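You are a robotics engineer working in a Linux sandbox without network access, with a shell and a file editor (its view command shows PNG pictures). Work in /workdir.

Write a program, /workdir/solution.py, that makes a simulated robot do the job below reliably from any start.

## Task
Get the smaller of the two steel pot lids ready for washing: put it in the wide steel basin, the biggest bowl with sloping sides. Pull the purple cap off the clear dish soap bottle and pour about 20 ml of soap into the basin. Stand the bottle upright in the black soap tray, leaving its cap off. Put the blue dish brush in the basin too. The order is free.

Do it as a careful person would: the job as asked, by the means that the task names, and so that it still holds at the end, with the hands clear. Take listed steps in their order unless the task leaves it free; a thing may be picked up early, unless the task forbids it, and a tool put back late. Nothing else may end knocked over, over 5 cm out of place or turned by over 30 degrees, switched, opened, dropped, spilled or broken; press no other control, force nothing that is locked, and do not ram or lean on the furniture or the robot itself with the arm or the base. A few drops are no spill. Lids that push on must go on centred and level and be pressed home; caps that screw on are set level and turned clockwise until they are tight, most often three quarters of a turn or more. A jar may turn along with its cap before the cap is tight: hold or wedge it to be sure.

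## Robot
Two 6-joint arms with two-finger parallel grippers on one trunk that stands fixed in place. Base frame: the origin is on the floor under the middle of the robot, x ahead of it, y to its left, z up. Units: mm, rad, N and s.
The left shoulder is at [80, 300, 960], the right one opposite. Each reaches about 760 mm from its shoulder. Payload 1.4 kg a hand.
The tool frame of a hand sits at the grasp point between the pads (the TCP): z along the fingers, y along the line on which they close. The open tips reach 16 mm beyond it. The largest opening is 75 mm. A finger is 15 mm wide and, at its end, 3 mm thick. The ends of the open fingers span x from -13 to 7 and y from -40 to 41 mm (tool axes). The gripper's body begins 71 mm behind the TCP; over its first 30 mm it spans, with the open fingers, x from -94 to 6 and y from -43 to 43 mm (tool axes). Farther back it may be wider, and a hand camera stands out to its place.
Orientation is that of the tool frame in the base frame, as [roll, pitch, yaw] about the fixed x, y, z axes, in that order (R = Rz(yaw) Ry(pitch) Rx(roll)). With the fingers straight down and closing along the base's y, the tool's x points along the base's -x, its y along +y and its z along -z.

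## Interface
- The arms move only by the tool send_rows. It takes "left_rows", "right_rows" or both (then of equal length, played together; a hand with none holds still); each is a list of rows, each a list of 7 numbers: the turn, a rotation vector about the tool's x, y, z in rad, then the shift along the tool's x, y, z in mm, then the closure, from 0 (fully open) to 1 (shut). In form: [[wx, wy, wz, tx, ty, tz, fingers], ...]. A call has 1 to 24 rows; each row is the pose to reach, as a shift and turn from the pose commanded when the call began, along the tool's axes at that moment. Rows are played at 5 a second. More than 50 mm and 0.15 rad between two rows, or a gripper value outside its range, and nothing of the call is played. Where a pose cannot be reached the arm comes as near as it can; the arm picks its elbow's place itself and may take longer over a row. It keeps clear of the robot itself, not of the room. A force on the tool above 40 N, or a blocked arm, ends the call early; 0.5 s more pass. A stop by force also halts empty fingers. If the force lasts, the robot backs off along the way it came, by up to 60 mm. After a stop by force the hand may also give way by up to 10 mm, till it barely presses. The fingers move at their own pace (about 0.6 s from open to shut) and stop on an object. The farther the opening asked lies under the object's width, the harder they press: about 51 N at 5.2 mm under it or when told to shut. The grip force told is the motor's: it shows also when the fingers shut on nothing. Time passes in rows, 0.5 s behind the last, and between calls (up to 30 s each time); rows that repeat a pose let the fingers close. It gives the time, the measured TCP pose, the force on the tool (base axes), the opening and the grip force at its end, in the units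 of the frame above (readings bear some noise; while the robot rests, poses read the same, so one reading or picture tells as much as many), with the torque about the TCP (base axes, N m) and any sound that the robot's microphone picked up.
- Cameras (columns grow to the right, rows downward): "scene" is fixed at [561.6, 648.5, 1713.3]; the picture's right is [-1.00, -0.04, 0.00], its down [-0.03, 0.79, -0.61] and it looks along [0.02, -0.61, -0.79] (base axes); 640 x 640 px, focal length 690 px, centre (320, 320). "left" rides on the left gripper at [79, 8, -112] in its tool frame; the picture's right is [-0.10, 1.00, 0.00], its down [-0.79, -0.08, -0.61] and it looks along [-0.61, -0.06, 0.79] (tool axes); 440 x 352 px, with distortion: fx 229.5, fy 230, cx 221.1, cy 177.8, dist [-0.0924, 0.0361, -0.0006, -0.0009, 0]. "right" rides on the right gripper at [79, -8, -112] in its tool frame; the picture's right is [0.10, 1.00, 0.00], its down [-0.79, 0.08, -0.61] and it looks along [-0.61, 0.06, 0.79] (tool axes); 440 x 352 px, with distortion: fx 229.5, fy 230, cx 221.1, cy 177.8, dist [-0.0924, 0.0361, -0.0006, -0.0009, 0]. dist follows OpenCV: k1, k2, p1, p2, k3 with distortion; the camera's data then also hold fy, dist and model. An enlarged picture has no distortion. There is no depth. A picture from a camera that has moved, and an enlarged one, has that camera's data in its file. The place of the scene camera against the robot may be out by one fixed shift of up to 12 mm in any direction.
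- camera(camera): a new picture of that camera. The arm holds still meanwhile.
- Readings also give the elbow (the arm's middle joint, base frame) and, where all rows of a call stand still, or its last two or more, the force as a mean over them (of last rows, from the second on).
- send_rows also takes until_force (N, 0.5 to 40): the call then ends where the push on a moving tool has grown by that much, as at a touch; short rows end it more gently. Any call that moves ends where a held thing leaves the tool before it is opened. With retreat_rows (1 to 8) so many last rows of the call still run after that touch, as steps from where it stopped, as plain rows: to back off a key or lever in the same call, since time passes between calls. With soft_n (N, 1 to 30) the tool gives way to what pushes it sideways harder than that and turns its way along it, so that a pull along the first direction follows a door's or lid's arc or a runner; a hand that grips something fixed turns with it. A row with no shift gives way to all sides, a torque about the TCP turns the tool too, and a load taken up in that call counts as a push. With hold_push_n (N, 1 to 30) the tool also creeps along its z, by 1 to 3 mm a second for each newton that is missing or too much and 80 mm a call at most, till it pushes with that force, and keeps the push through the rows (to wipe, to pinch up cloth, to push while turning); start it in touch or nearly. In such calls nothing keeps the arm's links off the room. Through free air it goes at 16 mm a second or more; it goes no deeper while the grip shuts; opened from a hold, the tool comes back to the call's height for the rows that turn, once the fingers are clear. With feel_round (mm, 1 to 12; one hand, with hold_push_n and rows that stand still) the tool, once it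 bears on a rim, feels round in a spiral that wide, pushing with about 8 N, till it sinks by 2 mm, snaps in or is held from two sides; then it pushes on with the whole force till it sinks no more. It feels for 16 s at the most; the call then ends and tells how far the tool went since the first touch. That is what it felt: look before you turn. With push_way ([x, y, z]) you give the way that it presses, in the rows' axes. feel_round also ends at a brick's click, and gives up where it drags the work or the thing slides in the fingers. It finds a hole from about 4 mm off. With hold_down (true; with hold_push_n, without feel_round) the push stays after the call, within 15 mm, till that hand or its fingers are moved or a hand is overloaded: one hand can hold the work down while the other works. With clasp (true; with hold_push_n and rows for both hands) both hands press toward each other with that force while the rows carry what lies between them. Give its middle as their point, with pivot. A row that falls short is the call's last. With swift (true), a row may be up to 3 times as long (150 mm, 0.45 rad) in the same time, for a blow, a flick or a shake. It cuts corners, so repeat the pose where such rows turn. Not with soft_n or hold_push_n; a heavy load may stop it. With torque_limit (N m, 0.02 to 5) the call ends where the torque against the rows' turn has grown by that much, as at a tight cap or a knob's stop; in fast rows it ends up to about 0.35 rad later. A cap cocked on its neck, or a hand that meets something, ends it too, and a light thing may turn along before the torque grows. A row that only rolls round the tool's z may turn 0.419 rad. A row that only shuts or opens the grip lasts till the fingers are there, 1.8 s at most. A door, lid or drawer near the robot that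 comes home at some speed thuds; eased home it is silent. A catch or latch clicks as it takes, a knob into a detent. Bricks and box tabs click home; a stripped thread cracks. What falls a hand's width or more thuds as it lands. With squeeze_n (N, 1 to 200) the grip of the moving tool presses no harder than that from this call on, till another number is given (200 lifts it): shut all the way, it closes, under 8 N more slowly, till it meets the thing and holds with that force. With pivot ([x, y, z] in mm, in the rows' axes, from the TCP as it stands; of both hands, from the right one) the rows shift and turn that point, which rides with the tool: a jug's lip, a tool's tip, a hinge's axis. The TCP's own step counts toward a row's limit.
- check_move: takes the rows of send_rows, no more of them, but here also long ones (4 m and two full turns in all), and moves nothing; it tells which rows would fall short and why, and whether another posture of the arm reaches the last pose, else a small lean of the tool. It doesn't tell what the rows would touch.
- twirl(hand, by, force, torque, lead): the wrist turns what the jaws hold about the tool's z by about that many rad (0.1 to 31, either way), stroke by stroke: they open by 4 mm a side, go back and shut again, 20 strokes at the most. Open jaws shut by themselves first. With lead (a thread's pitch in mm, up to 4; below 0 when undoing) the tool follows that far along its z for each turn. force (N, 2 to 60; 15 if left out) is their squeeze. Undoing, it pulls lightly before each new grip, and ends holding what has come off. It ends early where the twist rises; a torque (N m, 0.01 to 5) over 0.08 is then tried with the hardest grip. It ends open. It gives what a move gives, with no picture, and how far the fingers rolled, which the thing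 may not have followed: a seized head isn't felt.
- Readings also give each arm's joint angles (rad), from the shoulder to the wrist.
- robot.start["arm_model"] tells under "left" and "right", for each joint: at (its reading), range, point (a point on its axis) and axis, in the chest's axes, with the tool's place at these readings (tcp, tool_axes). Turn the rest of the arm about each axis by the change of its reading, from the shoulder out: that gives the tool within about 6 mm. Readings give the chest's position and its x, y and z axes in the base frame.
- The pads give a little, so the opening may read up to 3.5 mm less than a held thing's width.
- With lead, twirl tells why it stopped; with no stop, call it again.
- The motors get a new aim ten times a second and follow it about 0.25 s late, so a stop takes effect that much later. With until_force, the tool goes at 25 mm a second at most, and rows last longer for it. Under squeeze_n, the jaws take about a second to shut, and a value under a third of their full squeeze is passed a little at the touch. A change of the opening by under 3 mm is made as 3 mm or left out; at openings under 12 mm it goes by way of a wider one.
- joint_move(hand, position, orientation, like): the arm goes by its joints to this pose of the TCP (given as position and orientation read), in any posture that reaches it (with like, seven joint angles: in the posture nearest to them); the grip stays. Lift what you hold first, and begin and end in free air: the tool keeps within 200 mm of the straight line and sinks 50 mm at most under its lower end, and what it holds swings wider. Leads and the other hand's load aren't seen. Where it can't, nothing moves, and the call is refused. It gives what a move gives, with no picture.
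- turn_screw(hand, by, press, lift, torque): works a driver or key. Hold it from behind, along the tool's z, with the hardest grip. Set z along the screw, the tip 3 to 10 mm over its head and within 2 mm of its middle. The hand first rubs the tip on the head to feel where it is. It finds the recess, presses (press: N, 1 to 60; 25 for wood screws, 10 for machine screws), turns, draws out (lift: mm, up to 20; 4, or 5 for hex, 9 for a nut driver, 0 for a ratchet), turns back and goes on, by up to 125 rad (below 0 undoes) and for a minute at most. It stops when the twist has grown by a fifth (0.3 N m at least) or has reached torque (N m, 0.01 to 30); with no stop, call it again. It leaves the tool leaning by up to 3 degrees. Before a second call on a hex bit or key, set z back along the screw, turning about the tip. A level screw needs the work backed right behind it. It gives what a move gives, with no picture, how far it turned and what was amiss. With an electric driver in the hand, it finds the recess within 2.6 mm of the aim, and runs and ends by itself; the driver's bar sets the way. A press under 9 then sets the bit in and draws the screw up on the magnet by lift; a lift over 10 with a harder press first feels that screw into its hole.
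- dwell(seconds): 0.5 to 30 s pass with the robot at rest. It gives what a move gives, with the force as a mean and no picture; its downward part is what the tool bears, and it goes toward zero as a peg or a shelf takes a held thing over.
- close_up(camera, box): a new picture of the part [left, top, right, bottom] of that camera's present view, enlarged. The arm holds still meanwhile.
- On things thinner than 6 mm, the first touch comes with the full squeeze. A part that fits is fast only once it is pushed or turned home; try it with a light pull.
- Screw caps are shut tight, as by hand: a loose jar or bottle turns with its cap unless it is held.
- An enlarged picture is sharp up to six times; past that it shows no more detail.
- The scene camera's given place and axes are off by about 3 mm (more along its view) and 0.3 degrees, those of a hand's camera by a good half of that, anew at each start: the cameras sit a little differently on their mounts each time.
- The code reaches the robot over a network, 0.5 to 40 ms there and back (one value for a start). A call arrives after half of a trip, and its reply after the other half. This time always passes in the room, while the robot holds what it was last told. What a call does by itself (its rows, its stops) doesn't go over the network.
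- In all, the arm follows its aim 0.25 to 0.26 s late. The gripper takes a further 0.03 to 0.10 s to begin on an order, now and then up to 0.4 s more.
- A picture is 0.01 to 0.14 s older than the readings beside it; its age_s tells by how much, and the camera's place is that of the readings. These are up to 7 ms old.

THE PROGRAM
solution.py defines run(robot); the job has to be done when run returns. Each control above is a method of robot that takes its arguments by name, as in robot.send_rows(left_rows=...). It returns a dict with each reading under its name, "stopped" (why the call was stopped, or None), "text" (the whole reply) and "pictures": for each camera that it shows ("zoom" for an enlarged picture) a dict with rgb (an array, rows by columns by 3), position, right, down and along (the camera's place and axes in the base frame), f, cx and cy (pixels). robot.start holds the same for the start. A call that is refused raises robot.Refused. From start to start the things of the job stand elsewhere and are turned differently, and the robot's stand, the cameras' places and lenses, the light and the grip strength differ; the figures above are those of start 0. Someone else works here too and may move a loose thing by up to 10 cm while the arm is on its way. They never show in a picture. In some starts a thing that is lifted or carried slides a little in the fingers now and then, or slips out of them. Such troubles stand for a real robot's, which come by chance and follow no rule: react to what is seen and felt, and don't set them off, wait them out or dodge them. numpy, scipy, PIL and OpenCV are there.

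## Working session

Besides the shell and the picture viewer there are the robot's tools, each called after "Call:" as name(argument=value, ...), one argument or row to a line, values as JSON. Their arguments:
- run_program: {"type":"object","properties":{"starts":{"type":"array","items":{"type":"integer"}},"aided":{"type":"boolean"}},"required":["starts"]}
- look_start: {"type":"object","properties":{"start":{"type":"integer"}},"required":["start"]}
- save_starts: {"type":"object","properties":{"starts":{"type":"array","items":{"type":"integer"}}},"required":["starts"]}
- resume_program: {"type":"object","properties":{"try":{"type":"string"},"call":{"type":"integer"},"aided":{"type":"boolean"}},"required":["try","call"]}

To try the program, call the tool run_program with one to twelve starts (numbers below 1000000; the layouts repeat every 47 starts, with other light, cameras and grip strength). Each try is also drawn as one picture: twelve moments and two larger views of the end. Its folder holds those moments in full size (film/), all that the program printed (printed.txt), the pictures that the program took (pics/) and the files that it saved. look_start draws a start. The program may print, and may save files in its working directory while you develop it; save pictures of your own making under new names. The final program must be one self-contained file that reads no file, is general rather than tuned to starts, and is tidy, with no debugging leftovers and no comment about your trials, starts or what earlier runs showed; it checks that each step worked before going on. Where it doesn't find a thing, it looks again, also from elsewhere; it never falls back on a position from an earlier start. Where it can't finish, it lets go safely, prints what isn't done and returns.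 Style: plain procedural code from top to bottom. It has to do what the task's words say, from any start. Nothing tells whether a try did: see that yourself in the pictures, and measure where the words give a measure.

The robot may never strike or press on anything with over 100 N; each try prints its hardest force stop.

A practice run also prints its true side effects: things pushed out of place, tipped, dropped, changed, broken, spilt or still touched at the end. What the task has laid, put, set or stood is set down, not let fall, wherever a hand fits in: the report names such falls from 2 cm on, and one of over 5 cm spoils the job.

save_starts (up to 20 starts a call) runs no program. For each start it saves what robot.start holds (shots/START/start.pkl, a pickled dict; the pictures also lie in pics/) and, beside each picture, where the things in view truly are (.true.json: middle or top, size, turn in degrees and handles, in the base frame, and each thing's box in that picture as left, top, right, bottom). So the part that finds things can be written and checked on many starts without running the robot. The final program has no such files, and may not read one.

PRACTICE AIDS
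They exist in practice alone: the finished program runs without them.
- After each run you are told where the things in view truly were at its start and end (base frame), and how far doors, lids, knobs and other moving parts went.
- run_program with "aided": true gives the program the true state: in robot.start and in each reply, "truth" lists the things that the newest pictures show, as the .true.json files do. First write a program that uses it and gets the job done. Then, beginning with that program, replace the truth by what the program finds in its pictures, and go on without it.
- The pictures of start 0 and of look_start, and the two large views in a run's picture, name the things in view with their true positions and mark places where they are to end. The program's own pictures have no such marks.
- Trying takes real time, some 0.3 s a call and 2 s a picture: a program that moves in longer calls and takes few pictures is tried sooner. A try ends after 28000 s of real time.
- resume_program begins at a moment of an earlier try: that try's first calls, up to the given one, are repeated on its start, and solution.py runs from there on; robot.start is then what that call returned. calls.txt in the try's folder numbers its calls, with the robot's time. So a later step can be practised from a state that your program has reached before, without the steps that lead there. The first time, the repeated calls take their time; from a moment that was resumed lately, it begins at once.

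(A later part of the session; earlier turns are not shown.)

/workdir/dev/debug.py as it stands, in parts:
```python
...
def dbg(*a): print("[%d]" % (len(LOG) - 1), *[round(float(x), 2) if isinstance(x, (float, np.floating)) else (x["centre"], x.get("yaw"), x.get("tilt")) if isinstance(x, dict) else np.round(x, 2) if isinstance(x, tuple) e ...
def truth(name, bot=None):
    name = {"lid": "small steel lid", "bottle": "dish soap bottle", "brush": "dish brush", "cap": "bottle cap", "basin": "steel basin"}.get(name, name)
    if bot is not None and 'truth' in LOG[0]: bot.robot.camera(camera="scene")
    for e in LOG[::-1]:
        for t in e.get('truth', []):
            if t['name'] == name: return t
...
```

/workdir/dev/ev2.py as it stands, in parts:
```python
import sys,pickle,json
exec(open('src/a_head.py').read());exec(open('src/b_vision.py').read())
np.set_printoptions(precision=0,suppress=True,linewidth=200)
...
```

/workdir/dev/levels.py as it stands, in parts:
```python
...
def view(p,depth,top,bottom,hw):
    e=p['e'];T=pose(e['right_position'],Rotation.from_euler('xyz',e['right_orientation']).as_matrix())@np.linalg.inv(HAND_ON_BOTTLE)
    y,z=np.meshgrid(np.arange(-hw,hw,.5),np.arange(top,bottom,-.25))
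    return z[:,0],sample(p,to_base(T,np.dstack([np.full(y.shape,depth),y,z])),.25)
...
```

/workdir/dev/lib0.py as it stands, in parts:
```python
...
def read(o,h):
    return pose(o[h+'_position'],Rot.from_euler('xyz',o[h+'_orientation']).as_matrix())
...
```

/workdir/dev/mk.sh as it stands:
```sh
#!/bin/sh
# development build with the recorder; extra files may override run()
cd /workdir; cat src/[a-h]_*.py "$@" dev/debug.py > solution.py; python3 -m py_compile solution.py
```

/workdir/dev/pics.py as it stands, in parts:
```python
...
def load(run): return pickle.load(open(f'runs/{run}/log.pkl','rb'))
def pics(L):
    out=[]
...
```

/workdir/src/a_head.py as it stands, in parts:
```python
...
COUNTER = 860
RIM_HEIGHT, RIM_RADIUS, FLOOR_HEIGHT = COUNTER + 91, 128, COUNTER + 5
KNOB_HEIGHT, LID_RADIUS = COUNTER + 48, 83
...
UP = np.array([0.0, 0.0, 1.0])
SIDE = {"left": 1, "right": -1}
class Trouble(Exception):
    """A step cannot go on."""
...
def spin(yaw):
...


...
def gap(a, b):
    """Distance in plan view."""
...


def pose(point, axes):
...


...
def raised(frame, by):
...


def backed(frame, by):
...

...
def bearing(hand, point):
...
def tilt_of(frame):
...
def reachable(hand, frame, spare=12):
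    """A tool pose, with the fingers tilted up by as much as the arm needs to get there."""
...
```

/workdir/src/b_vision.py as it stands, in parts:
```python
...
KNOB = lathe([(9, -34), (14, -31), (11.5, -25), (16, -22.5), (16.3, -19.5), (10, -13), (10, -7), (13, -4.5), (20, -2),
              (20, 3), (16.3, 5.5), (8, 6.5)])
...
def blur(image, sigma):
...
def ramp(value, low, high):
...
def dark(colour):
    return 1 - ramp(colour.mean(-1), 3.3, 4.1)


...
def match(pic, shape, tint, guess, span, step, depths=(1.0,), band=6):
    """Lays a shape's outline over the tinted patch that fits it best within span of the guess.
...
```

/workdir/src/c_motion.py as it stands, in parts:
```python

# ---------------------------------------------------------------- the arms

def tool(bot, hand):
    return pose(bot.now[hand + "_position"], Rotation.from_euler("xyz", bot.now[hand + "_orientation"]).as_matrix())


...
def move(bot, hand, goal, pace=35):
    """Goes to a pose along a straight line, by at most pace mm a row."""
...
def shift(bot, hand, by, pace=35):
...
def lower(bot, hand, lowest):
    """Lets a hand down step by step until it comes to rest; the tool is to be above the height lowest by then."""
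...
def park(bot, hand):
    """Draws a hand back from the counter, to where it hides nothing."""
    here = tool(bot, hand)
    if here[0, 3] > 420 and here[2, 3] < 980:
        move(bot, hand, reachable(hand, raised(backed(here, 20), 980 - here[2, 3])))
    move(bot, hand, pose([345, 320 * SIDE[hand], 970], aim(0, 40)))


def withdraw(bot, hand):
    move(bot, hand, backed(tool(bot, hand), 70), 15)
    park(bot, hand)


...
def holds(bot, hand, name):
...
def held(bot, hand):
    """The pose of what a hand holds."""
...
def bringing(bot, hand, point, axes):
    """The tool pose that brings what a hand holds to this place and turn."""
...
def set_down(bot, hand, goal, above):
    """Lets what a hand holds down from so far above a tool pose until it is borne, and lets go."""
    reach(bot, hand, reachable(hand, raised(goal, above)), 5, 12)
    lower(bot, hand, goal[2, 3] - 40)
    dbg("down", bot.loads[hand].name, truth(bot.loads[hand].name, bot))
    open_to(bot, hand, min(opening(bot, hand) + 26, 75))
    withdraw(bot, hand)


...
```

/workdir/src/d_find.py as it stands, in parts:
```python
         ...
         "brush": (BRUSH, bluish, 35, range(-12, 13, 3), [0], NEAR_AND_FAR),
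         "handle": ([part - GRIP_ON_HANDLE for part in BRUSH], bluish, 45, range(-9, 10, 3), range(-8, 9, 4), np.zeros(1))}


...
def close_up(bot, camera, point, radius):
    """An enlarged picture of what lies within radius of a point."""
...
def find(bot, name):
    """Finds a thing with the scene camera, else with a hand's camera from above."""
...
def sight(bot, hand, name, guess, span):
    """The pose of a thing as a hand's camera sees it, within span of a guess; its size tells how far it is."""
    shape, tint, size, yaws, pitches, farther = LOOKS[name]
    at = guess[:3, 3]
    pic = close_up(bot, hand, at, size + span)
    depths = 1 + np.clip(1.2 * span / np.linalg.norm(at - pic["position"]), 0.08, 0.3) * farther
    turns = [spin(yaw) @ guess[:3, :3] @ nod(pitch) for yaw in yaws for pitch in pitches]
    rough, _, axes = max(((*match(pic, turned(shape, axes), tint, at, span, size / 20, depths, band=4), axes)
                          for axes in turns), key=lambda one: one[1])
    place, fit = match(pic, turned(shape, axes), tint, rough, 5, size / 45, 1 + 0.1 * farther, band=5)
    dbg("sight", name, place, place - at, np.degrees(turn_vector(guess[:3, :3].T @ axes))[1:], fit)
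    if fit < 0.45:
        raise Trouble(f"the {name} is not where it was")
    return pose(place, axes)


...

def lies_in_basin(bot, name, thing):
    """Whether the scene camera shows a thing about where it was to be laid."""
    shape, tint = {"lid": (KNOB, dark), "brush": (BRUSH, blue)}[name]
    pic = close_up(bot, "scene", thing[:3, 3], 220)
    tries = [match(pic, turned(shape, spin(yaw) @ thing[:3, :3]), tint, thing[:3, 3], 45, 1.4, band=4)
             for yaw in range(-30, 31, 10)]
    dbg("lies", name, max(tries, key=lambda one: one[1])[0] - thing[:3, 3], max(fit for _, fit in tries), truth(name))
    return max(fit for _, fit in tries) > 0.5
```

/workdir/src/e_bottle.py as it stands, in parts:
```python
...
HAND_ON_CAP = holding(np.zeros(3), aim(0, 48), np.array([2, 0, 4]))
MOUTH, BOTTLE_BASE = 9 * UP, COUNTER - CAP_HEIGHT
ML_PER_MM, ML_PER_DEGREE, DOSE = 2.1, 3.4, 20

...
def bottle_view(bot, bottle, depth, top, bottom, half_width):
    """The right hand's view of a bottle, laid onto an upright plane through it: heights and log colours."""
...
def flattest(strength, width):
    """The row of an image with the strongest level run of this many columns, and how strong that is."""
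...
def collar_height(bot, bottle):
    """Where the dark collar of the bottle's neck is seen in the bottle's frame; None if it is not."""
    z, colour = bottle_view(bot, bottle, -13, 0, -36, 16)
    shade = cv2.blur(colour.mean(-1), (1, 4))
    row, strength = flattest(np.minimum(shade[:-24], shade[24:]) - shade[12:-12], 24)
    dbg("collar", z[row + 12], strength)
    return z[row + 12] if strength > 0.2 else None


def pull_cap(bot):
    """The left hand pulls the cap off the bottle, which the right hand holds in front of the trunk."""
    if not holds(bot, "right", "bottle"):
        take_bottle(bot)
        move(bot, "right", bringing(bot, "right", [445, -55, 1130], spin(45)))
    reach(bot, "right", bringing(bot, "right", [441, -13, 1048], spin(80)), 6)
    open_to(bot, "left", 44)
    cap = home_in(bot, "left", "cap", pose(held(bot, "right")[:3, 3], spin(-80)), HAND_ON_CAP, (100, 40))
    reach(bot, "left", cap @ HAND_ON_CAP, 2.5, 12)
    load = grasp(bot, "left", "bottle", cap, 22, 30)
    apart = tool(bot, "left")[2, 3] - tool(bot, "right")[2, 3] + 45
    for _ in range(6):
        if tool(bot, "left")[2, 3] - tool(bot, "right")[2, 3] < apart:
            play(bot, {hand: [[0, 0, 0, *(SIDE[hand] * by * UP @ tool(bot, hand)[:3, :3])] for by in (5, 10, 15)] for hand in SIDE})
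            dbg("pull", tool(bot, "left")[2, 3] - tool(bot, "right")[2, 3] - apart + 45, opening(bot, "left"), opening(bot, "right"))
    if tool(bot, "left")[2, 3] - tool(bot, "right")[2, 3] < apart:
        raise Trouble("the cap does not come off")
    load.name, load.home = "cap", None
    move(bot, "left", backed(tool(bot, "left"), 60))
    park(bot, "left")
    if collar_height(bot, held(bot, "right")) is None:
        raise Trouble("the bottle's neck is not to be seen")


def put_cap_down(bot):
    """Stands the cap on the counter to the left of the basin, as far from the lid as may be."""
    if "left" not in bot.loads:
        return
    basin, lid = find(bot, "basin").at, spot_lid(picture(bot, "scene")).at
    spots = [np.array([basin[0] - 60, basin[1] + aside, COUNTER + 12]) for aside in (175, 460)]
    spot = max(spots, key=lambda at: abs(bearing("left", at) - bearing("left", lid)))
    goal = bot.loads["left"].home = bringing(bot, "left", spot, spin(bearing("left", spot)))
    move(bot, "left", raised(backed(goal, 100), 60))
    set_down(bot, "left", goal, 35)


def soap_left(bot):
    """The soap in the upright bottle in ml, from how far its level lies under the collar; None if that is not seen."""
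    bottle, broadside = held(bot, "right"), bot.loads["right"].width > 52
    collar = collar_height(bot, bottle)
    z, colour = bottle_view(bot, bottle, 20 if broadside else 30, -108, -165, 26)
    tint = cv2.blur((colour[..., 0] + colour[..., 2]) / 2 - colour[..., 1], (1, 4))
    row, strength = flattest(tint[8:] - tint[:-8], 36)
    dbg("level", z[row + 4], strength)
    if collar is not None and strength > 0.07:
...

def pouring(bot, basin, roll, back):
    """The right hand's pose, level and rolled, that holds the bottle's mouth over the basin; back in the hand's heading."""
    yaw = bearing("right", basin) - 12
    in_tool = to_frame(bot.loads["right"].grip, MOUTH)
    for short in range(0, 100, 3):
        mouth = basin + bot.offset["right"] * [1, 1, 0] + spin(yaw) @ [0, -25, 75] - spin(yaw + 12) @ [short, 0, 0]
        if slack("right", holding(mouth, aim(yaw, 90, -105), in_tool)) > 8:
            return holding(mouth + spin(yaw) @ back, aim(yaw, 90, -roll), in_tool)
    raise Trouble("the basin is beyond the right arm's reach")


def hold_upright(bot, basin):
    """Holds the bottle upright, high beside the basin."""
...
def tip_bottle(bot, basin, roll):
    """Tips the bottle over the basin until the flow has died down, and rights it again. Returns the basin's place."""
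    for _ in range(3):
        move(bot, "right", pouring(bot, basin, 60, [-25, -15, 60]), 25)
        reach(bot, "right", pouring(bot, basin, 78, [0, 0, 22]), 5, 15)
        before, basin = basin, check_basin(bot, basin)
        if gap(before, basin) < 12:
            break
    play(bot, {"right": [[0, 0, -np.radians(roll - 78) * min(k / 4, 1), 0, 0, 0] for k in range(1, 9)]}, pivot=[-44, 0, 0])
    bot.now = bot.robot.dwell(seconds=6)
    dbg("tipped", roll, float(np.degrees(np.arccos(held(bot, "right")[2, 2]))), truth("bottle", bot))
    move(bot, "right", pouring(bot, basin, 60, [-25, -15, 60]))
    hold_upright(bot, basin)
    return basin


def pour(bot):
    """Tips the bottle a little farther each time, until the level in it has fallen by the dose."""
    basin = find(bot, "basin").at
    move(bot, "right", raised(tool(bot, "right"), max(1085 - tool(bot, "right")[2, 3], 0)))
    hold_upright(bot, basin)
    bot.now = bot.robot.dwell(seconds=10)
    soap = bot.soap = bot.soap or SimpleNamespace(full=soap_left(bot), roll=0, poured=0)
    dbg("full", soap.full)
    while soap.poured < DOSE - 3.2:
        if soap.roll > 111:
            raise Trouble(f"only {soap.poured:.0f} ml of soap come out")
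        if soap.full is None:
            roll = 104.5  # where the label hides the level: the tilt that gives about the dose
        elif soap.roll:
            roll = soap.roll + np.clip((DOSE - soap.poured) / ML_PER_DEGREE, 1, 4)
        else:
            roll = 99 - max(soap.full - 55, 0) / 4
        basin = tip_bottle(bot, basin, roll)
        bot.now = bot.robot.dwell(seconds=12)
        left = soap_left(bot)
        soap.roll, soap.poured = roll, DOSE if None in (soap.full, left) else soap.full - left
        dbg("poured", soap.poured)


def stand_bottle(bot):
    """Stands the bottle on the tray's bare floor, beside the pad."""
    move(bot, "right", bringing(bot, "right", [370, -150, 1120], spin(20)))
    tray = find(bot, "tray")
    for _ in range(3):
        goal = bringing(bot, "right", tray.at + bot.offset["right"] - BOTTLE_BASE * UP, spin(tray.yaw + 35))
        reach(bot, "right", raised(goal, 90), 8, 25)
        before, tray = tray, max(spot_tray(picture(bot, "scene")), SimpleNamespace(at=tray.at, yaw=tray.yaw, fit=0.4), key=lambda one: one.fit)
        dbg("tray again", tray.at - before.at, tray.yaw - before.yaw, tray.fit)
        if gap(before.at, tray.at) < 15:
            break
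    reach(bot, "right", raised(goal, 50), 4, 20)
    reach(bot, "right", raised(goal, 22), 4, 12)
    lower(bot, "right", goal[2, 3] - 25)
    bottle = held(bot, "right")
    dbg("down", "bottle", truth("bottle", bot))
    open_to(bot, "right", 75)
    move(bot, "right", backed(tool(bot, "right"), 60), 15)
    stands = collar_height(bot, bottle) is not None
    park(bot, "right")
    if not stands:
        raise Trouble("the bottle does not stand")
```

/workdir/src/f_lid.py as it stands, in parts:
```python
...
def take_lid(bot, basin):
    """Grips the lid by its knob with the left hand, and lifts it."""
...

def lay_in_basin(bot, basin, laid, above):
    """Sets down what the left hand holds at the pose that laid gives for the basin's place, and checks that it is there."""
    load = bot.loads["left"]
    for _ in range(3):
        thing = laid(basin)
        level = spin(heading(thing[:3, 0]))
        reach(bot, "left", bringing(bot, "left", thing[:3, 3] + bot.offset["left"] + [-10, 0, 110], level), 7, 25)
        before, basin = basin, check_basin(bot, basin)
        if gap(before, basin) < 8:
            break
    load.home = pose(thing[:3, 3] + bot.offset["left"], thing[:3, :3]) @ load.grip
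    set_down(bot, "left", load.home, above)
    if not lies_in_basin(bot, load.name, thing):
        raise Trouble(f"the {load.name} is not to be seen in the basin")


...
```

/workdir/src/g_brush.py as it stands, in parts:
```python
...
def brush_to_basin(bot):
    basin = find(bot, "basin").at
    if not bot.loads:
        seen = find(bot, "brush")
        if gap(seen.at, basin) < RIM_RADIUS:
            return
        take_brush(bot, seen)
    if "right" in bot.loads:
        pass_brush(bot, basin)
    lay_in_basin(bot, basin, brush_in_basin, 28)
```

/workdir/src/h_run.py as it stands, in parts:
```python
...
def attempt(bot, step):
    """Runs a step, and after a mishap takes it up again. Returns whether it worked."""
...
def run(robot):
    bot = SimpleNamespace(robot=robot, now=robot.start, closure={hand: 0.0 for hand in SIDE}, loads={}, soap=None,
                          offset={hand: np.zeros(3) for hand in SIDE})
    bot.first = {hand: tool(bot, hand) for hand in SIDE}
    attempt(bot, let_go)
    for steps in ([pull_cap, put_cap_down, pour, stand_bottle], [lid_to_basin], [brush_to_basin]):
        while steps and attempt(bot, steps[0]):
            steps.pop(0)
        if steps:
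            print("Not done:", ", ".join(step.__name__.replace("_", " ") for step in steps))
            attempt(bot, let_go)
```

View /workdir/view/a.png

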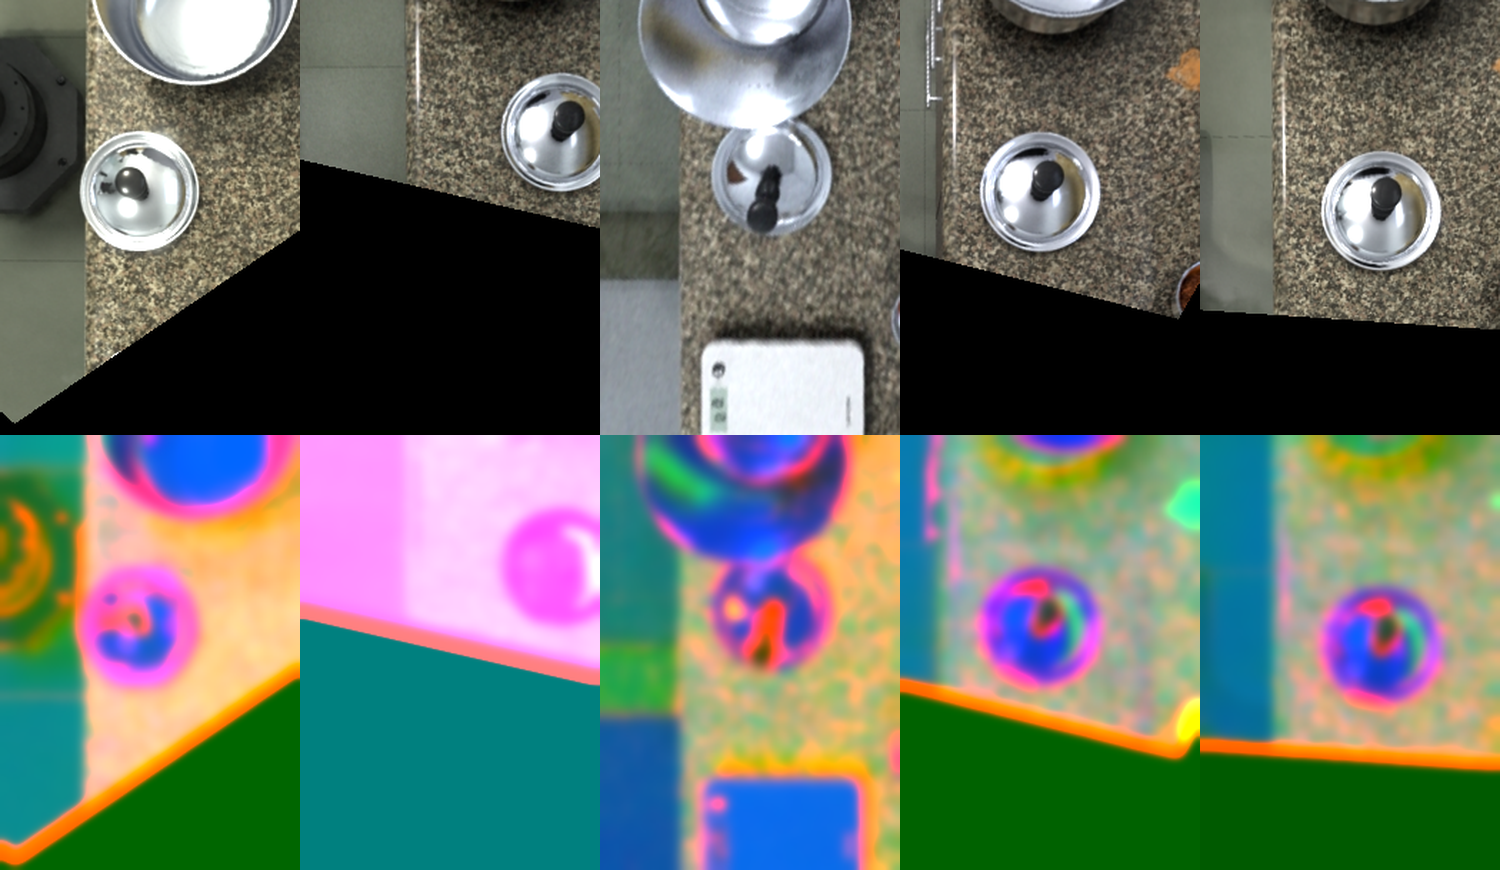

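```bash
cd /workdir && cat > /tmp/v.py <<'E'
import sys,glob,json
for f in 'abe': exec(open(glob.glob(f'src/{f}_*.py')[0]).read())
np.set_printoptions(precision=0,suppress=True,linewidth=200)
out=[]
for s in range(47):
    T={t['name']:t for t in json.load(open(f'shots/{s}/pics/000_scene.true.json'))['things']}
    b=np.array(T['steel basin']['centre']);l=np.array(T['small steel lid']['centre']);tray=T['soap tray']['centre']
    def room(at):
        side=spin(bearing('left',at))[:,1]
        return min(abs((l-at)@side)-105,abs((b-at)@side)-165,25)
    spots=[np.array([b[0]-70,b[1]+a,COUNTER+12]) for a in range(150,460,10)]
    sp=max(spots,key=room)
    tilt=tilt_of(reachable('left',pose(sp,spin(bearing('left',sp)))@HAND_ON_CAP))
    out.append('%d b%s l%s sp%s r%.0f t%.0f e%.0f sc%.0f'%(s,b[:2],l[:2],sp[:2],room(sp),tilt,sp[0]-(tray[0]-140),tray[1]+269+645-sp[1]))
print('\n'.join(out))
E
python3 /tmp/v.py
```

```text
0 b[690.  60.] l[653. 311.] sp[620. 440.] r25 t48 e85 sc155
1 b[640.  60.] l[671. 386.] sp[570. 260.] r25 t48 e85 sc335
2 b[690. 110.] l[641. 351.] sp[620. 490.] r25 t48 e85 sc155
3 b[740. 110.] l[772. 392.] sp[670. 500.] r25 t48 e85 sc145
4 b[740. 110.] l[723. 447.] sp[670. 300.] r25 t48 e85 sc345
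5 b[690. 110.] l[729. 377.] sp[620. 480.] r25 t48 e85 sc165
6 b[640. 110.] l[628. 419.] sp[570. 540.] r25 t48 e85 sc105
7 b[690. 160.] l[723. 396.] sp[620. 500.] r25 t48 e85 sc195
8 b[690. 110.] l[697. 457.] sp[620. 300.] r25 t48 e85 sc345
9 b[690. 110.] l[660. 388.] sp[620. 520.] r25 t48 e85 sc125
10 b[690.  60.] l[645. 393.] sp[620. 260.] r25 t48 e85 sc335
11 b[673.  83.] l[682. 379.] sp[603. 493.] r25 t48 e68 sc102
12 b[690. 160.] l[793. 391.] sp[620. 480.] r25 t48 e85 sc215
13 b[740.  60.] l[810. 334.] sp[670. 440.] r25 t48 e85 sc155
14 b[640. 110.] l[682. 385.] sp[570. 490.] r25 t48 e85 sc155
15 b[690.  60.] l[760. 315.] sp[620. 420.] r25 t48 e85 sc175
16 b[690. 110.] l[741. 401.] sp[620. 500.] r25 t48 e85 sc145
17 b[690.  60.] l[745. 323.] sp[620. 430.] r25 t48 e85 sc165
18 b[690. 110.] l[661. 435.] sp[620. 300.] r25 t48 e85 sc345
19 b[640. 160.] l[611. 520.] sp[570. 350.] r25 t48 e85 sc345
20 b[690. 110.] l[777. 367.] sp[620. 460.] r25 t48 e85 sc185
21 b[690. 160.] l[659. 466.] sp[620. 600.] r25 t48 e85 sc95
22 b[640. 110.] l[618. 408.] sp[570. 530.] r25 t48 e85 sc115
23 b[690.  60.] l[773. 299.] sp[620. 410.] r25 t48 e85 sc185
24 b[720. 179.] l[628. 422.] sp[650. 579.] r25 t48 e115 sc66
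25 b[690. 110.] l[785. 341.] sp[620. 440.] r25 t48 e85 sc205
26 b[640. 110.] l[672. 404.] sp[570. 510.] r25 t48 e85 sc135
27 b[740. 110.] l[712. 361.] sp[670. 490.] r25 t48 e85 sc155
28 b[690. 110.] l[699. 423.] sp[620. 540.] r25 t48 e85 sc105
29 b[640.  60.] l[679. 367.] sp[570. 470.] r25 t48 e85 sc125
30 b[690. 110.] l[727. 367.] sp[620. 480.] r25 t48 e85 sc165
31 b[690. 110.] l[631. 392.] sp[620. 530.] r25 t48 e85 sc115
32 b[690. 160.] l[673. 438.] sp[620. 560.] r25 t48 e85 sc135
33 b[690.  60.] l[657. 422.] sp[620. 260.] r25 t48 e85 sc335
34 b[690. 110.] l[621. 442.] sp[620. 300.] r25 t48 e85 sc345
35 b[755. 154.] l[680. 432.] sp[685. 584.] r25 t55 e100 sc61
36 b[690. 110.] l[699. 364.] sp[620. 480.] r25 t48 e85 sc165
37 b[740. 110.] l[785. 397.] sp[670. 500.] r25 t48 e85 sc145
38 b[712. 102.] l[691. 456.] sp[642. 302.] r25 t48 e57 sc343
39 b[640. 110.] l[603. 368.] sp[570. 500.] r25 t48 e85 sc145
40 b[690.  60.] l[657. 339.] sp[620. 470.] r25 t48 e85 sc125
41 b[647. 173.] l[646. 441.] sp[577. 553.] r25 t48 e42 sc142
42 b[690.  60.] l[667. 343.] sp[620. 470.] r25 t48 e85 sc125
43 b[690. 110.] l[780. 374.] sp[620. 470.] r25 t48 e85 sc175
44 b[690. 160.] l[650. 430.] sp[620. 560.] r25 t48 e85 sc135
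45 b[690. 110.] l[693. 367.] sp[620. 490.] r25 t48 e85 sc155
46 b[640. 110.] l[659. 410.] sp[570. 520.] r25 t48 e85 sc125
```

```bash
cd /workdir && grep -h '] collar' runs/029*/dbg.txt runs/030*/dbg.txt | awk '{print $4}' | sort -n | head -8 | tr '\n' ' '; grep -h 'find brush' runs/030*77/dbg.txt runs/030*t8/dbg.txt
python3 - <<'E'
def sub(f,a,b):
    s=open(f).read(); assert s.count(a)==1,(f,a,s.count(a)); open(f,'w').write(s.replace(a,b))
def cut(f,a,b,new):
    s=open(f).read(); i=s.index(a); j=s.index(b,i) if b else len(s); open(f,'w').write(s[:i]+new+s[j:])
sub('src/b_vision.py','''    return 1 - ramp(colour.mean(-1), 3.3, 4.1)''','''    """Darker than most of the view."""
    shade = colour.mean(-1)
    return 1 - ramp(shade - np.nanmedian(shade), -0.9, -0.3)''')
sub('src/d_find.py','range(-8, 9, 4), np.zeros(1))','range(-8, 9, 4),\n                    np.array([-0.12, 0, 0.12]))')
sub('src/d_find.py','fit < 0.45','fit < 0.42')
cut('src/d_find.py','\n\ndef lies_in_basin',None,'')
sub('src/c_motion.py','''    move(bot, hand, backed(tool(bot, hand), 70), 15)
''','''    """Lifts an open hand off what it has held, and parks it."""
    move(bot, hand, reachable(hand, raised(backed(tool(bot, hand), 10), 75), 3), 15)
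''')
sub('src/c_motion.py','''    lower(bot, hand, goal[2, 3] - 40)
''','''    lower(bot, hand, goal[2, 3] - 40)
    shift(bot, hand, EASE * UP)
''')
sub('src/c_motion.py','''# ---------------------------------------------------------------- the arms
''','''# ---------------------------------------------------------------- the arms

EASE = 11  # raising the command by this much takes the push off a soft arm that has come to rest, and lifts nothing

''')
cut('src/e_bottle.py','def pull_cap','    if not holds','''def cap_place(bot):
    """A pose for the cap near the counter's edge, where the left hand's way is clear of the basin and the lid."""
    basin, lid = find(bot, "basin").at, find(bot, "lid").at

    def room(at):
        across = spin(bearing("left", at))[:, 1]
        return min(abs((lid - at) @ across) - LID_RADIUS, abs((basin - at) @ across) - RIM_RADIUS - 20, 40)

    spot = max((np.array([basin[0] - 70, basin[1] + aside, COUNTER + 12]) for aside in range(150, 450, 10)), key=room)
    return pose(spot, spin(bearing("left", spot)))


def pull_cap(bot):
    """The left hand pulls the cap off the bottle, which the right hand holds in front of the trunk."""
    place = cap_place(bot)
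''')
sub('src/e_bottle.py','"cap", None','"cap", reachable("left", place @ load.grip)')
cut('src/e_bottle.py','def put_cap_down','def pouring','''def put_cap_down(bot):
    if "left" not in bot.loads:
        print("The cap has fallen from the hand.")
        return
    move(bot, "left", raised(backed(bot.loads["left"].home, 100), 80))
    set_down(bot, "left", bot.loads["left"].home, 35)


def soap_marks(bot):
    """The heights of the collar and of the soap's level in the frame of the upright bottle; NaN for what is not seen."""
    bottle, broadside = held(bot, "right"), bot.loads["right"].width > 52
    collar = collar_height(bot, bottle)
    z, colour = bottle_view(bot, bottle, 20 if broadside else 30, -122, -165, 26)
    tint = cv2.blur((colour[..., 0] + colour[..., 2]) / 2 - colour[..., 1], (1, 4))
    row, strength = flattest(tint[8:] - tint[:-8], 36)
    dbg("level", z[row + 4], strength)
    return np.array([collar, z[row + 4] if 0.08 < strength < 0.4 else np.nan])  # a stronger edge is print on the label


''')
sub('src/e_bottle.py','''"""Where the dark collar of the bottle's neck is seen in the bottle's frame; None if it is not."""''','''"""Where the dark collar of the bottle's neck is seen in the bottle's frame; NaN if it is not."""''')
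sub('src/e_bottle.py','if strength > 0.2 else None','if strength > 0.5 else np.nan')
sub('src/e_bottle.py','if collar_height(bot, held(bot, "right")) is None:','if np.isnan(collar_height(bot, held(bot, "right"))):')
sub('src/e_bottle.py','stands = collar_height(bot, bottle) is not None','stands = np.isfinite(collar_height(bot, bottle))')
sub('src/e_bottle.py','''    bottle = held(bot, "right")
    dbg("down"''','''    shift(bot, "right", EASE * UP)
    bottle = held(bot, "right")
    dbg("down"''')
sub('src/e_bottle.py','min(k / 4, 1), 0, 0, 0] for k in range(1, 9)','min(k / 5, 1), 0, 0, 0] for k in range(1, 9)')
sub('src/e_bottle.py','ML_PER_MM, ML_PER_DEGREE, DOSE = 2.1, 3.4, 20','DOSE, ML_PER_MM = 20, 2.1')
cut('src/e_bottle.py','def pour(bot)','def stand_bottle','''def pour(bot):
    """Tips the bottle again and again, until the level in it has fallen by the dose.

    The thick soap runs slowly: a tip gives about half of what the last one gave, and 2.3 ml for each degree more.
    That sets the next tilt, and stands in for the measure where the level is hidden.
    """
    basin, soap = find(bot, "basin").at, bot.soap
    move(bot, "right", raised(tool(bot, "right"), max(1085 - tool(bot, "right")[2, 3], 0)))
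    while True:
        hold_upright(bot, basin)
        bot.now = bot.robot.dwell(seconds=12)
        marks = soap_marks(bot)
        if soap.marks is not None:
            slid, fallen = soap.marks - marks
            gave = ML_PER_MM * (fallen - np.fmax(slid, 0))
            soap.gave = soap.expected if np.isnan(gave) else max(gave, 0)
            soap.poured += soap.gave
            dbg("poured", soap.poured, "gave", gave, "expected", soap.expected)
        soap.marks, soap.expected = marks, 0
        if soap.poured > DOSE - 2.5:
            return
        if soap.roll > 110:
            raise Trouble(f"only {soap.poured:.0f} ml of soap come out")
        more = np.clip((DOSE - soap.poured - soap.gave / 2) / 2.3, -3, 5.5)
        soap.roll += more
        basin = tip_bottle(bot, basin, soap.roll)
        soap.expected = min(soap.gave / 2 + 2.3 * more, 2 * (soap.roll - 96.5))


''')
sub('src/e_bottle.py','''    move(bot, "right", pouring(bot, basin, 60, [-25, -15, 60]))
    hold_upright(bot, basin)
''','''    move(bot, "right", pouring(bot, basin, 60, [-25, -15, 60]))
''')
sub('src/e_bottle.py','"""Tips the bottle over the basin until the flow has died down, and rights it again. Returns the basin\'s place."""','"""Holds the bottle tipped over the basin for some seconds. Returns the basin\'s place."""')
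cut('src/f_lid.py','def lay_in_basin','    load = bot','''def lay_in_basin(bot, basin, laid, above):
    """Sets down what the left hand holds at the pose that laid gives for the basin's place."""
''')
cut('src/f_lid.py','''    if not lies_in_basin''',None,'''

def lid_is_in(bot, basin):
    """Whether the scene camera shows the lid's knob in the middle of the basin."""
    knob = np.r_[basin[:2], FLOOR_HEIGHT + 52]
    fit = match(close_up(bot, "scene", knob, 150), KNOB, dark, knob, 30, 1.2, band=4)[1]
    dbg("lid in", fit, truth("lid"))
    return fit > 0.5


def lid_to_basin(bot):
    basin = find(bot, "basin").at
    if not holds(bot, "left", "lid"):
        if lid_is_in(bot, basin):
            return
        take_lid(bot, basin)
    lay_in_basin(bot, basin, lid_in_basin, 18)
    if not lid_is_in(bot, find(bot, "basin").at):
        raise Trouble("the lid is not to be seen in the basin")
''')
sub('src/g_brush.py','''    lay_in_basin(bot, basin, brush_in_basin, 28)
''','''    lay_in_basin(bot, basin, brush_in_basin, 28)
    if gap(find(bot, "brush").at, basin) > RIM_RADIUS:
        raise Trouble("the brush is not to be seen in the basin")
''')
sub('src/h_run.py','''loads={}, soap=None,
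                          offset={hand: np.zeros(3) for hand in SIDE})
''','''loads={},
                          offset={hand: np.zeros(3) for hand in SIDE},
                          soap=SimpleNamespace(marks=None, roll=93, gave=0, expected=0, poured=0))
''')
E
dev/mk.sh; cat > /tmp/v.py <<'E'
import sys,glob;sys.path.insert(0,'dev')
from pics import *
for f in 'ab': exec(open(glob.glob(f'src/{f}_*.py')[0]).read())
np.set_printoptions(precision=0,suppress=True,linewidth=200)
def old(c): return 1-ramp(c.mean(-1),3.3,4.1)
for d in sorted(glob.glob('runs/030*')):
    L=load(d[5:]);res=[]
    for p in pics(L):
        if 'lies_in_basin' in p['e']['_from'] or ('find' in p['e']['_from'] and 'lid_to_basin' in p['e']['_from'] and 'take_lid' not in p['e']['_from']):
            T={t['name']:t for t in p['e']['truth']};b=np.array(T['steel basin']['centre']);knob=np.r_[b[:2],FLOOR_HEIGHT+52]
            r=[match(p,KNOB,t,knob,30,1.2,band=4) for t in (dark,old)]
            isin=gap(T['small steel lid']['centre'],b)<60
            res.append(('IN' if isin else 'out')+('z' if p['zoom'] else '')+' %.2f %.2f'%(r[0][1],r[1][1]))
    print(d,res)
E
python3 /tmp/v.py;  python3 dev/ev2.py lid | tr '|' '\n' | awk '{print $NF, $0}' | sort -n | head -9 | cut -d' ' -f2- | tr '\n' '|'
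```

```text
1.03 1.23 1.4 1.42 1.44 1.48 1.53 1.53 [238] find brush [ 569.4 -140.5  885. ] 0.0 0.79
[288] find brush [730.4 111.4 885. ] -180.0 0.91
[158] find brush [ 562.8 -142.   885. ] 2.0 0.93
[214] find brush [737.1 100.  885. ] -170.0 0.89
runs/030_start2 ['out 0.22 0.08', 'INz 0.68 0.66', 'INz 0.50 0.47']
runs/030_start58 ['out 0.13 0.03', 'INz 0.74 0.73', 'INz 0.64 0.68']
runs/030_start6 ['out 0.08 0.04', 'INz 0.68 0.63', 'INz 0.51 0.49']
runs/030_start60 ['out 0.19 0.12', 'INz 0.72 0.71', 'INz 0.54 0.51']
runs/030_start71 ['out 0.19 0.08', 'INz 0.55 0.56', 'INz 0.51 0.40']
runs/030_start77 ['out 0.30 0.00', 'INz 0.62 0.61', 'INz 0.51 0.36']
runs/030_start8 ['out 0.12 0.07', 'out 0.12 0.07', 'out 0.12 0.07', 'out 0.12 0.07', 'out 0.12 0.07', 'outz 0.29 0.25']
runs/030_start9 ['out 0.21 0.03', 'INz 0.63 0.61', 'INz 0.46 0.36']
 30:[ -73. -645.] y0 0.29 | 45:[  40. -635.] y0 0.32 | 16:[ -5. -17.] y0 0.44 | 14:[ -5. -15.] y0 0.45 | 15:[-3. -1.] y0 0.48 | 23:[ 1. -6.] y0 0.49 | 11:[ 4. -4.] y0 0.52 | 26:[-3. -7.] y0 0.57 | 3:[  5. -12.] y0 0.57 |
```

```bash
cd /workdir && python3 - <<'E'
def sub(f,a,b):
    s=open(f).read(); assert s.count(a)==1,(f,a,s.count(a)); open(f,'w').write(s.replace(a,b))
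def cut(f,a,b,new):
    s=open(f).read(); i=s.index(a); j=s.index(b,i) if b else len(s); open(f,'w').write(s[:i]+new+s[j:])
sub('src/e_bottle.py','''        soap.roll += more
        basin = tip_bottle(bot, basin, soap.roll)
''','''        basin = tip_bottle(bot, basin, soap.roll + more)
        soap.roll += more
''')
sub('src/f_lid.py','if lid_is_in(bot, basin):\n            return','if "lid" in bot.touched and lid_is_in(bot, basin):\n            return')
sub('src/f_lid.py','fit > 0.5','fit > 0.45')
sub('src/c_motion.py','''    here = tool(bot, hand)
    bot.loads[hand] =''','''    here = tool(bot, hand)
    bot.touched.add(name)
    bot.loads[hand] =''')
sub('src/e_bottle.py','''    basin, soap = find''','''    if not holds(bot, "right", "bottle"):
        raise Trouble("the bottle is not in the hand")
    basin, soap = find''')
sub('src/e_bottle.py','''    move(bot, "right", bringing(bot, "right", [370''','''    if not holds(bot, "right", "bottle"):
        raise Trouble("the bottle is not in the hand")
    move(bot, "right", bringing(bot, "right", [370''')
sub('src/h_run.py','loads={},','loads={}, touched=set(),')
cut('src/h_run.py','''    for steps in''',None,'''    uncapped = attempt(bot, pull_cap) and attempt(bot, put_cap_down)
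    poured = uncapped and attempt(bot, pour)
    stood = uncapped and attempt(bot, stand_bottle)
    attempt(bot, let_go)
    lid = attempt(bot, lid_to_basin)
    attempt(bot, let_go)
    brush = stood and attempt(bot, brush_to_basin)  # the bottle stood in the way to the brush
    attempt(bot, let_go)
    for done, task in ((uncapped, "take the cap off"), (poured, "pour the soap"), (stood, "stand the bottle in the tray"),
                       (lid, "put the lid in the basin"), (brush, "put the brush in the basin")):
        if not done:
            print("Not done:", task)
''')
E
dev/mk.sh
```

```text
(no output)
```

Call:
run_program(
  starts=[48,50,51,52,54,59],
  aided=true,
)

```text
start 48: the program ran to its end; ended at 364 s after 251 calls; force stops 0; side effects: none; picture: runs/031_start48/film.png
truly, at the start (base frame, mm): small steel lid middle [671.0, 386.0, 887.0], turned 141.0 degrees; steel basin middle [640.0, 60.0, 905.0], turned -180.0 degrees; dish soap bottle middle [599.0, -101.0, 942.0], turned 178.0 degrees; black soap tray top [620.0, -320.0, 863.0], turned 180.0 degrees; dish brush middle [620.0, -180.0, 880.0], turned -180.0 degrees; soap tray middle [625.0, -319.0, 877.0], turned 180.0 degrees; kitchen scale tare button middle [564.0, 625.0, 879.0], slid to -0.0 (shut 0.0, open 2.0); scouring pad middle [646.0, -329.0, 870.0]; bottle cap middle [599.0, -101.0, 1015.0], turned 178.0 degrees; kitchen scale middle [650.0, 680.0, 869.0], turned -90.0 degrees; top drawer middle [779.0, -195.0, 724.0], slid to -0.0 (shut 0.0, open 515.0); steel tumbler middle [810.0, -450.0, 911.0], turned 180.0 degrees; small steel bowl middle [840.0, -225.0, 880.0], turned -180.0 degrees
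truly, at the end (base frame, mm): small steel lid middle [639.0, 64.0, 895.0], turned 111.0 degrees; steel basin middle [641.0, 60.0, 905.0], turned 180.0 degrees; dish soap bottle middle [571.0, -324.0, 945.0], turned -144.0 degrees; black soap tray top [620.0, -320.0, 863.0], turned -180.0 degrees; dish brush middle [612.0, 114.0, 937.0], turned -20.0 degrees; soap tray middle [625.0, -320.0, 877.0], turned -180.0 degrees; scouring pad middle [646.0, -329.0, 870.0]; kitchen scale tare button middle [564.0, 625.0, 879.0], slid to -0.0 (shut 0.0, open 2.0)
truly, parts that move: kitchen scale tare button slides from 0 (shut) to 2 (open) mm: -0 at the start, -0 to -0 on the way, -0 at the end; top drawer slides from 0 (shut) to 515 (open) mm: -0 at the start, -0 to -0 on the way, -0 at the end; second drawer slides from 0 (shut) to 515 (open) mm: 0 at the start, 0 to 0 on the way, 0 at the end; right low cupboard door turns from 0 (shut) to 108 (open) degrees: 0 at the start, 0 to 0 on the way, 0 at the end; kettle switch turns from 0 (shut) to 14 (open) degrees: 0 at the start, 0 to 0 on the way, 0 at the end
pull_cap: the cap is not where it was
pull_cap: the cap is not where it was

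start 50: the program ran to its end; ended at 362 s after 258 calls; force stops 0; side effects: none; picture: runs/031_start50/film.png
truly, at the start (base frame, mm): small steel lid middle [772.0, 392.0, 887.0], turned -166.0 degrees; steel basin middle [740.0, 110.0, 905.0], turned -180.0 degrees; dish soap bottle middle [700.0, -70.0, 942.0], turned 180.0 degrees; black soap tray top [720.0, -270.0, 863.0], turned 180.0 degrees; dish brush middle [720.0, -130.0, 880.0], turned -180.0 degrees; soap tray middle [725.0, -269.0, 877.0], turned 180.0 degrees; scouring pad middle [746.0, -279.0, 870.0]; bottle cap middle [700.0, -70.0, 1015.0], turned 180.0 degrees
truly, at the end (base frame, mm): small steel lid middle [740.0, 114.0, 895.0], turned 168.0 degrees; steel basin middle [740.0, 110.0, 905.0], turned 180.0 degrees; dish soap bottle middle [675.0, -293.0, 945.0], turned -151.0 degrees; black soap tray top [720.0, -270.0, 863.0], turned -180.0 degrees; dish brush middle [708.0, 158.0, 937.0], turned -16.0 degrees; bottle cap middle [678.0, 494.0, 872.0], turned -7.0 degrees; soap tray middle [725.0, -269.0, 877.0], turned -180.0 degrees; scouring pad middle [746.0, -279.0, 870.0]
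truly, parts that move: top drawer slides from 0 (shut) to 515 (open) mm: -0 at the start, -0 to -0 on the way, -0 at the end; second drawer slides from 0 (shut) to 515 (open) mm: 0 at the start, 0 to 0 on the way, 0 at the end; kitchen scale tare button slides from 0 (shut) to 2 (open) mm: -0 at the start, -0 to -0 on the way, -0 at the end; kettle switch turns from 0 (shut) to 14 (open) degrees: 0 at the start, 0 to 0 on the way, 0 at the end; right low cupboard door turns from 0 (shut) to 108 (open) degrees: 0 at the start, 0 to 0 on the way, 0 at the end

start 51: the program ran to its end; ended at 300 s after 200 calls; force stops 0; side effects: none; picture: runs/031_start51/film.png
truly, at the start (base frame, mm): small steel lid middle [723.0, 447.0, 887.0], turned 42.0 degrees; steel basin middle [740.0, 110.0, 905.0], turned -180.0 degrees; dish soap bottle middle [654.0, -61.0, 942.0], turned -174.0 degrees; black soap tray top [720.0, -270.0, 863.0], turned 180.0 degrees; dish brush middle [720.0, -130.0, 880.0], turned -180.0 degrees; soap tray middle [725.0, -269.0, 877.0], turned 180.0 degrees; scouring pad middle [746.0, -279.0, 870.0]; bottle cap middle [654.0, -61.0, 1015.0], turned -174.0 degrees
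truly, at the end (base frame, mm): small steel lid middle [737.0, 113.0, 895.0], turned 11.0 degrees; steel basin middle [737.0, 112.0, 905.0], turned 177.0 degrees; dish soap bottle middle [671.0, -279.0, 945.0], turned -148.0 degrees; black soap tray top [720.0, -270.0, 863.0], turned -180.0 degrees; dish brush middle [712.0, 157.0, 935.0], turned -12.0 degrees; bottle cap middle [689.0, 308.0, 872.0], turned -21.0 degrees; soap tray middle [725.0, -270.0, 877.0], turned -180.0 degrees; scouring pad middle [746.0, -279.0, 870.0]
truly, parts that move: top drawer slides from 0 (shut) to 515 (open) mm: -0 at the start, -0 to -0 on the way, -0 at the end; right low cupboard door turns from 0 (shut) to 108 (open) degrees: 0 at the start, 0 to 0 on the way, 0 at the end; kettle switch turns from 0 (shut) to 14 (open) degrees: 0 at the start, 0 to 0 on the way, 0 at the end; second drawer slides from 0 (shut) to 515 (open) mm: 0 at the start, 0 to 0 on the way, 0 at the end

start 52: the program ran to its end; ended at 371 s after 233 calls; force stops 0; side effects: none; picture: runs/031_start52/film.png
truly, at the start (base frame, mm): small steel lid middle [729.0, 377.0, 887.0], turned 17.0 degrees; steel basin middle [690.0, 110.0, 905.0], turned -180.0 degrees; dish soap bottle middle [650.0, -70.0, 942.0], turned 180.0 degrees; black soap tray top [670.0, -270.0, 863.0], turned 180.0 degrees; dish brush middle [670.0, -130.0, 880.0], turned -180.0 degrees; soap tray middle [675.0, -269.0, 877.0], turned 180.0 degrees; scouring pad middle [696.0, -279.0, 870.0]; bottle cap middle [650.0, -70.0, 1015.0], turned 180.0 degrees
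truly, at the end (base frame, mm): small steel lid middle [688.0, 111.0, 895.0], turned -8.0 degrees; steel basin middle [691.0, 111.0, 905.0], turned 178.0 degrees; dish soap bottle middle [619.0, -275.0, 945.0], turned -147.0 degrees; black soap tray top [670.0, -270.0, 863.0], turned -180.0 degrees; dish brush middle [665.0, 153.0, 933.0], turned -15.0 degrees; soap tray middle [675.0, -269.0, 877.0], turned -180.0 degrees; bottle cap middle [635.0, 482.0, 872.0], turned -4.0 degrees; scouring pad middle [696.0, -279.0, 870.0]
truly, parts that move: top drawer slides from 0 (shut) to 515 (open) mm: -0 at the start, -0 to -0 on the way, -0 at the end; second drawer slides from 0 (shut) to 515 (open) mm: 0 at the start, 0 to 0 on the way, 0 at the end; right low cupboard door turns from 0 (shut) to 108 (open) degrees: 0 at the start, 0 to 0 on the way, 0 at the end

start 54: the program ran to its end; ended at 316 s after 209 calls; force stops 0; side effects: none; picture: runs/031_start54/film.png
truly, at the start (base frame, mm): small steel lid middle [723.0, 396.0, 887.0], turned -8.0 degrees; steel basin middle [690.0, 160.0, 905.0], turned -180.0 degrees; dish soap bottle middle [650.0, -20.0, 942.0], turned 180.0 degrees; dish brush middle [670.0, -80.0, 880.0], turned -180.0 degrees; soap tray middle [675.0, -219.0, 877.0], turned 180.0 degrees; scouring pad middle [696.0, -229.0, 870.0]; kitchen scale tare button middle [614.0, 725.0, 879.0], slid to -0.0 (shut 0.0, open 2.0); bottle cap middle [650.0, -20.0, 1015.0], turned 180.0 degrees
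truly, at the end (base frame, mm): small steel lid middle [688.0, 160.0, 895.0], turned -29.0 degrees; steel basin middle [691.0, 159.0, 905.0], turned -180.0 degrees; dish soap bottle middle [616.0, -223.0, 945.0], turned -150.0 degrees; black soap tray top [670.0, -220.0, 863.0], turned 180.0 degrees; dish brush middle [670.0, -80.0, 880.0], turned -180.0 degrees; bottle cap middle [637.0, 488.0, 872.0], turned -6.0 degrees; soap tray middle [675.0, -219.0, 877.0], turned 180.0 degrees; scouring pad middle [696.0, -229.0, 870.0]
truly, parts that move: kitchen scale tare button slides from 0 (shut) to 2 (open) mm: -0 at the start, -0 to -0 on the way, -0 at the end; top drawer slides from 0 (shut) to 515 (open) mm: -0 at the start, -0 to -0 on the way, -0 at the end; second drawer slides from 0 (shut) to 515 (open) mm: 0 at the start, 0 to 0 on the way, 0 at the end; right low cupboard door turns from 0 (shut) to 108 (open) degrees: 0 at the start, 0 to 0 on the way, 0 at the end
brush_to_basin: the brush is not where it was
brush_to_basin: the brush is not where it was
brush_to_basin: the brush is not where it was
brush_to_basin: the brush is not where it was
brush_to_basin: the brush is not where it was
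Not done: put the brush in the basin

start 59: the program ran to its end; ended at 486 s after 366 calls; force stops 0; side effects: small lid was dropped, not set down; small steel lid was let fall 8 cm into its place; picture: runs/031_start59/film.png
truly, at the start (base frame, mm): small steel lid middle [793.0, 391.0, 887.0], turned 6.0 degrees; steel basin middle [690.0, 160.0, 905.0], turned -180.0 degrees; dish soap bottle middle [657.0, -16.0, 942.0], turned 175.0 degrees; black soap tray top [670.0, -220.0, 863.0], turned 180.0 degrees; dish brush middle [670.0, -80.0, 880.0], turned -180.0 degrees; soap tray middle [675.0, -219.0, 877.0], turned 180.0 degrees; scouring pad middle [696.0, -229.0, 870.0]; bottle cap middle [657.0, -16.0, 1015.0], turned 175.0 degrees
truly, at the end (base frame, mm): small steel lid middle [615.0, 320.0, 933.0], turned -1.0 degrees; steel basin middle [689.0, 161.0, 905.0], turned 179.0 degrees; dish soap bottle middle [624.0, -232.0, 945.0], turned -151.0 degrees; black soap tray top [670.0, -220.0, 863.0], turned -180.0 degrees; dish brush middle [640.0, 199.0, 933.0], turned -13.0 degrees; bottle cap middle [642.0, 483.0, 872.0], turned -9.0 degrees; soap tray middle [675.0, -219.0, 877.0], turned -180.0 degrees; scouring pad middle [696.0, -229.0, 870.0]
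truly, parts that move: top drawer slides from 0 (shut) to 515 (open) mm: -0 at the start, -0 to -0 on the way, -0 at the end; second drawer slides from 0 (shut) to 515 (open) mm: 0 at the start, 0 to 0 on the way, 0 at the end; right low cupboard door turns from 0 (shut) to 108 (open) degrees: 0 at the start, 0 to 0 on the way, 0 at the end
lid_to_basin: the left hand does not get to its place
  [282] STOP stopped in row 7 (left hand): the held thing left the tool; the commanded pose is now the measured one
lid_to_basin: stopped in row 7 (left hand): the held thing left the tool; the commanded pose is now the measured one
lid_to_basin: the lid is not to be seen
lid_to_basin: the lid is not to be seen
lid_to_basin: the lid is not to be seen
Not done: put the lid in the basin
```

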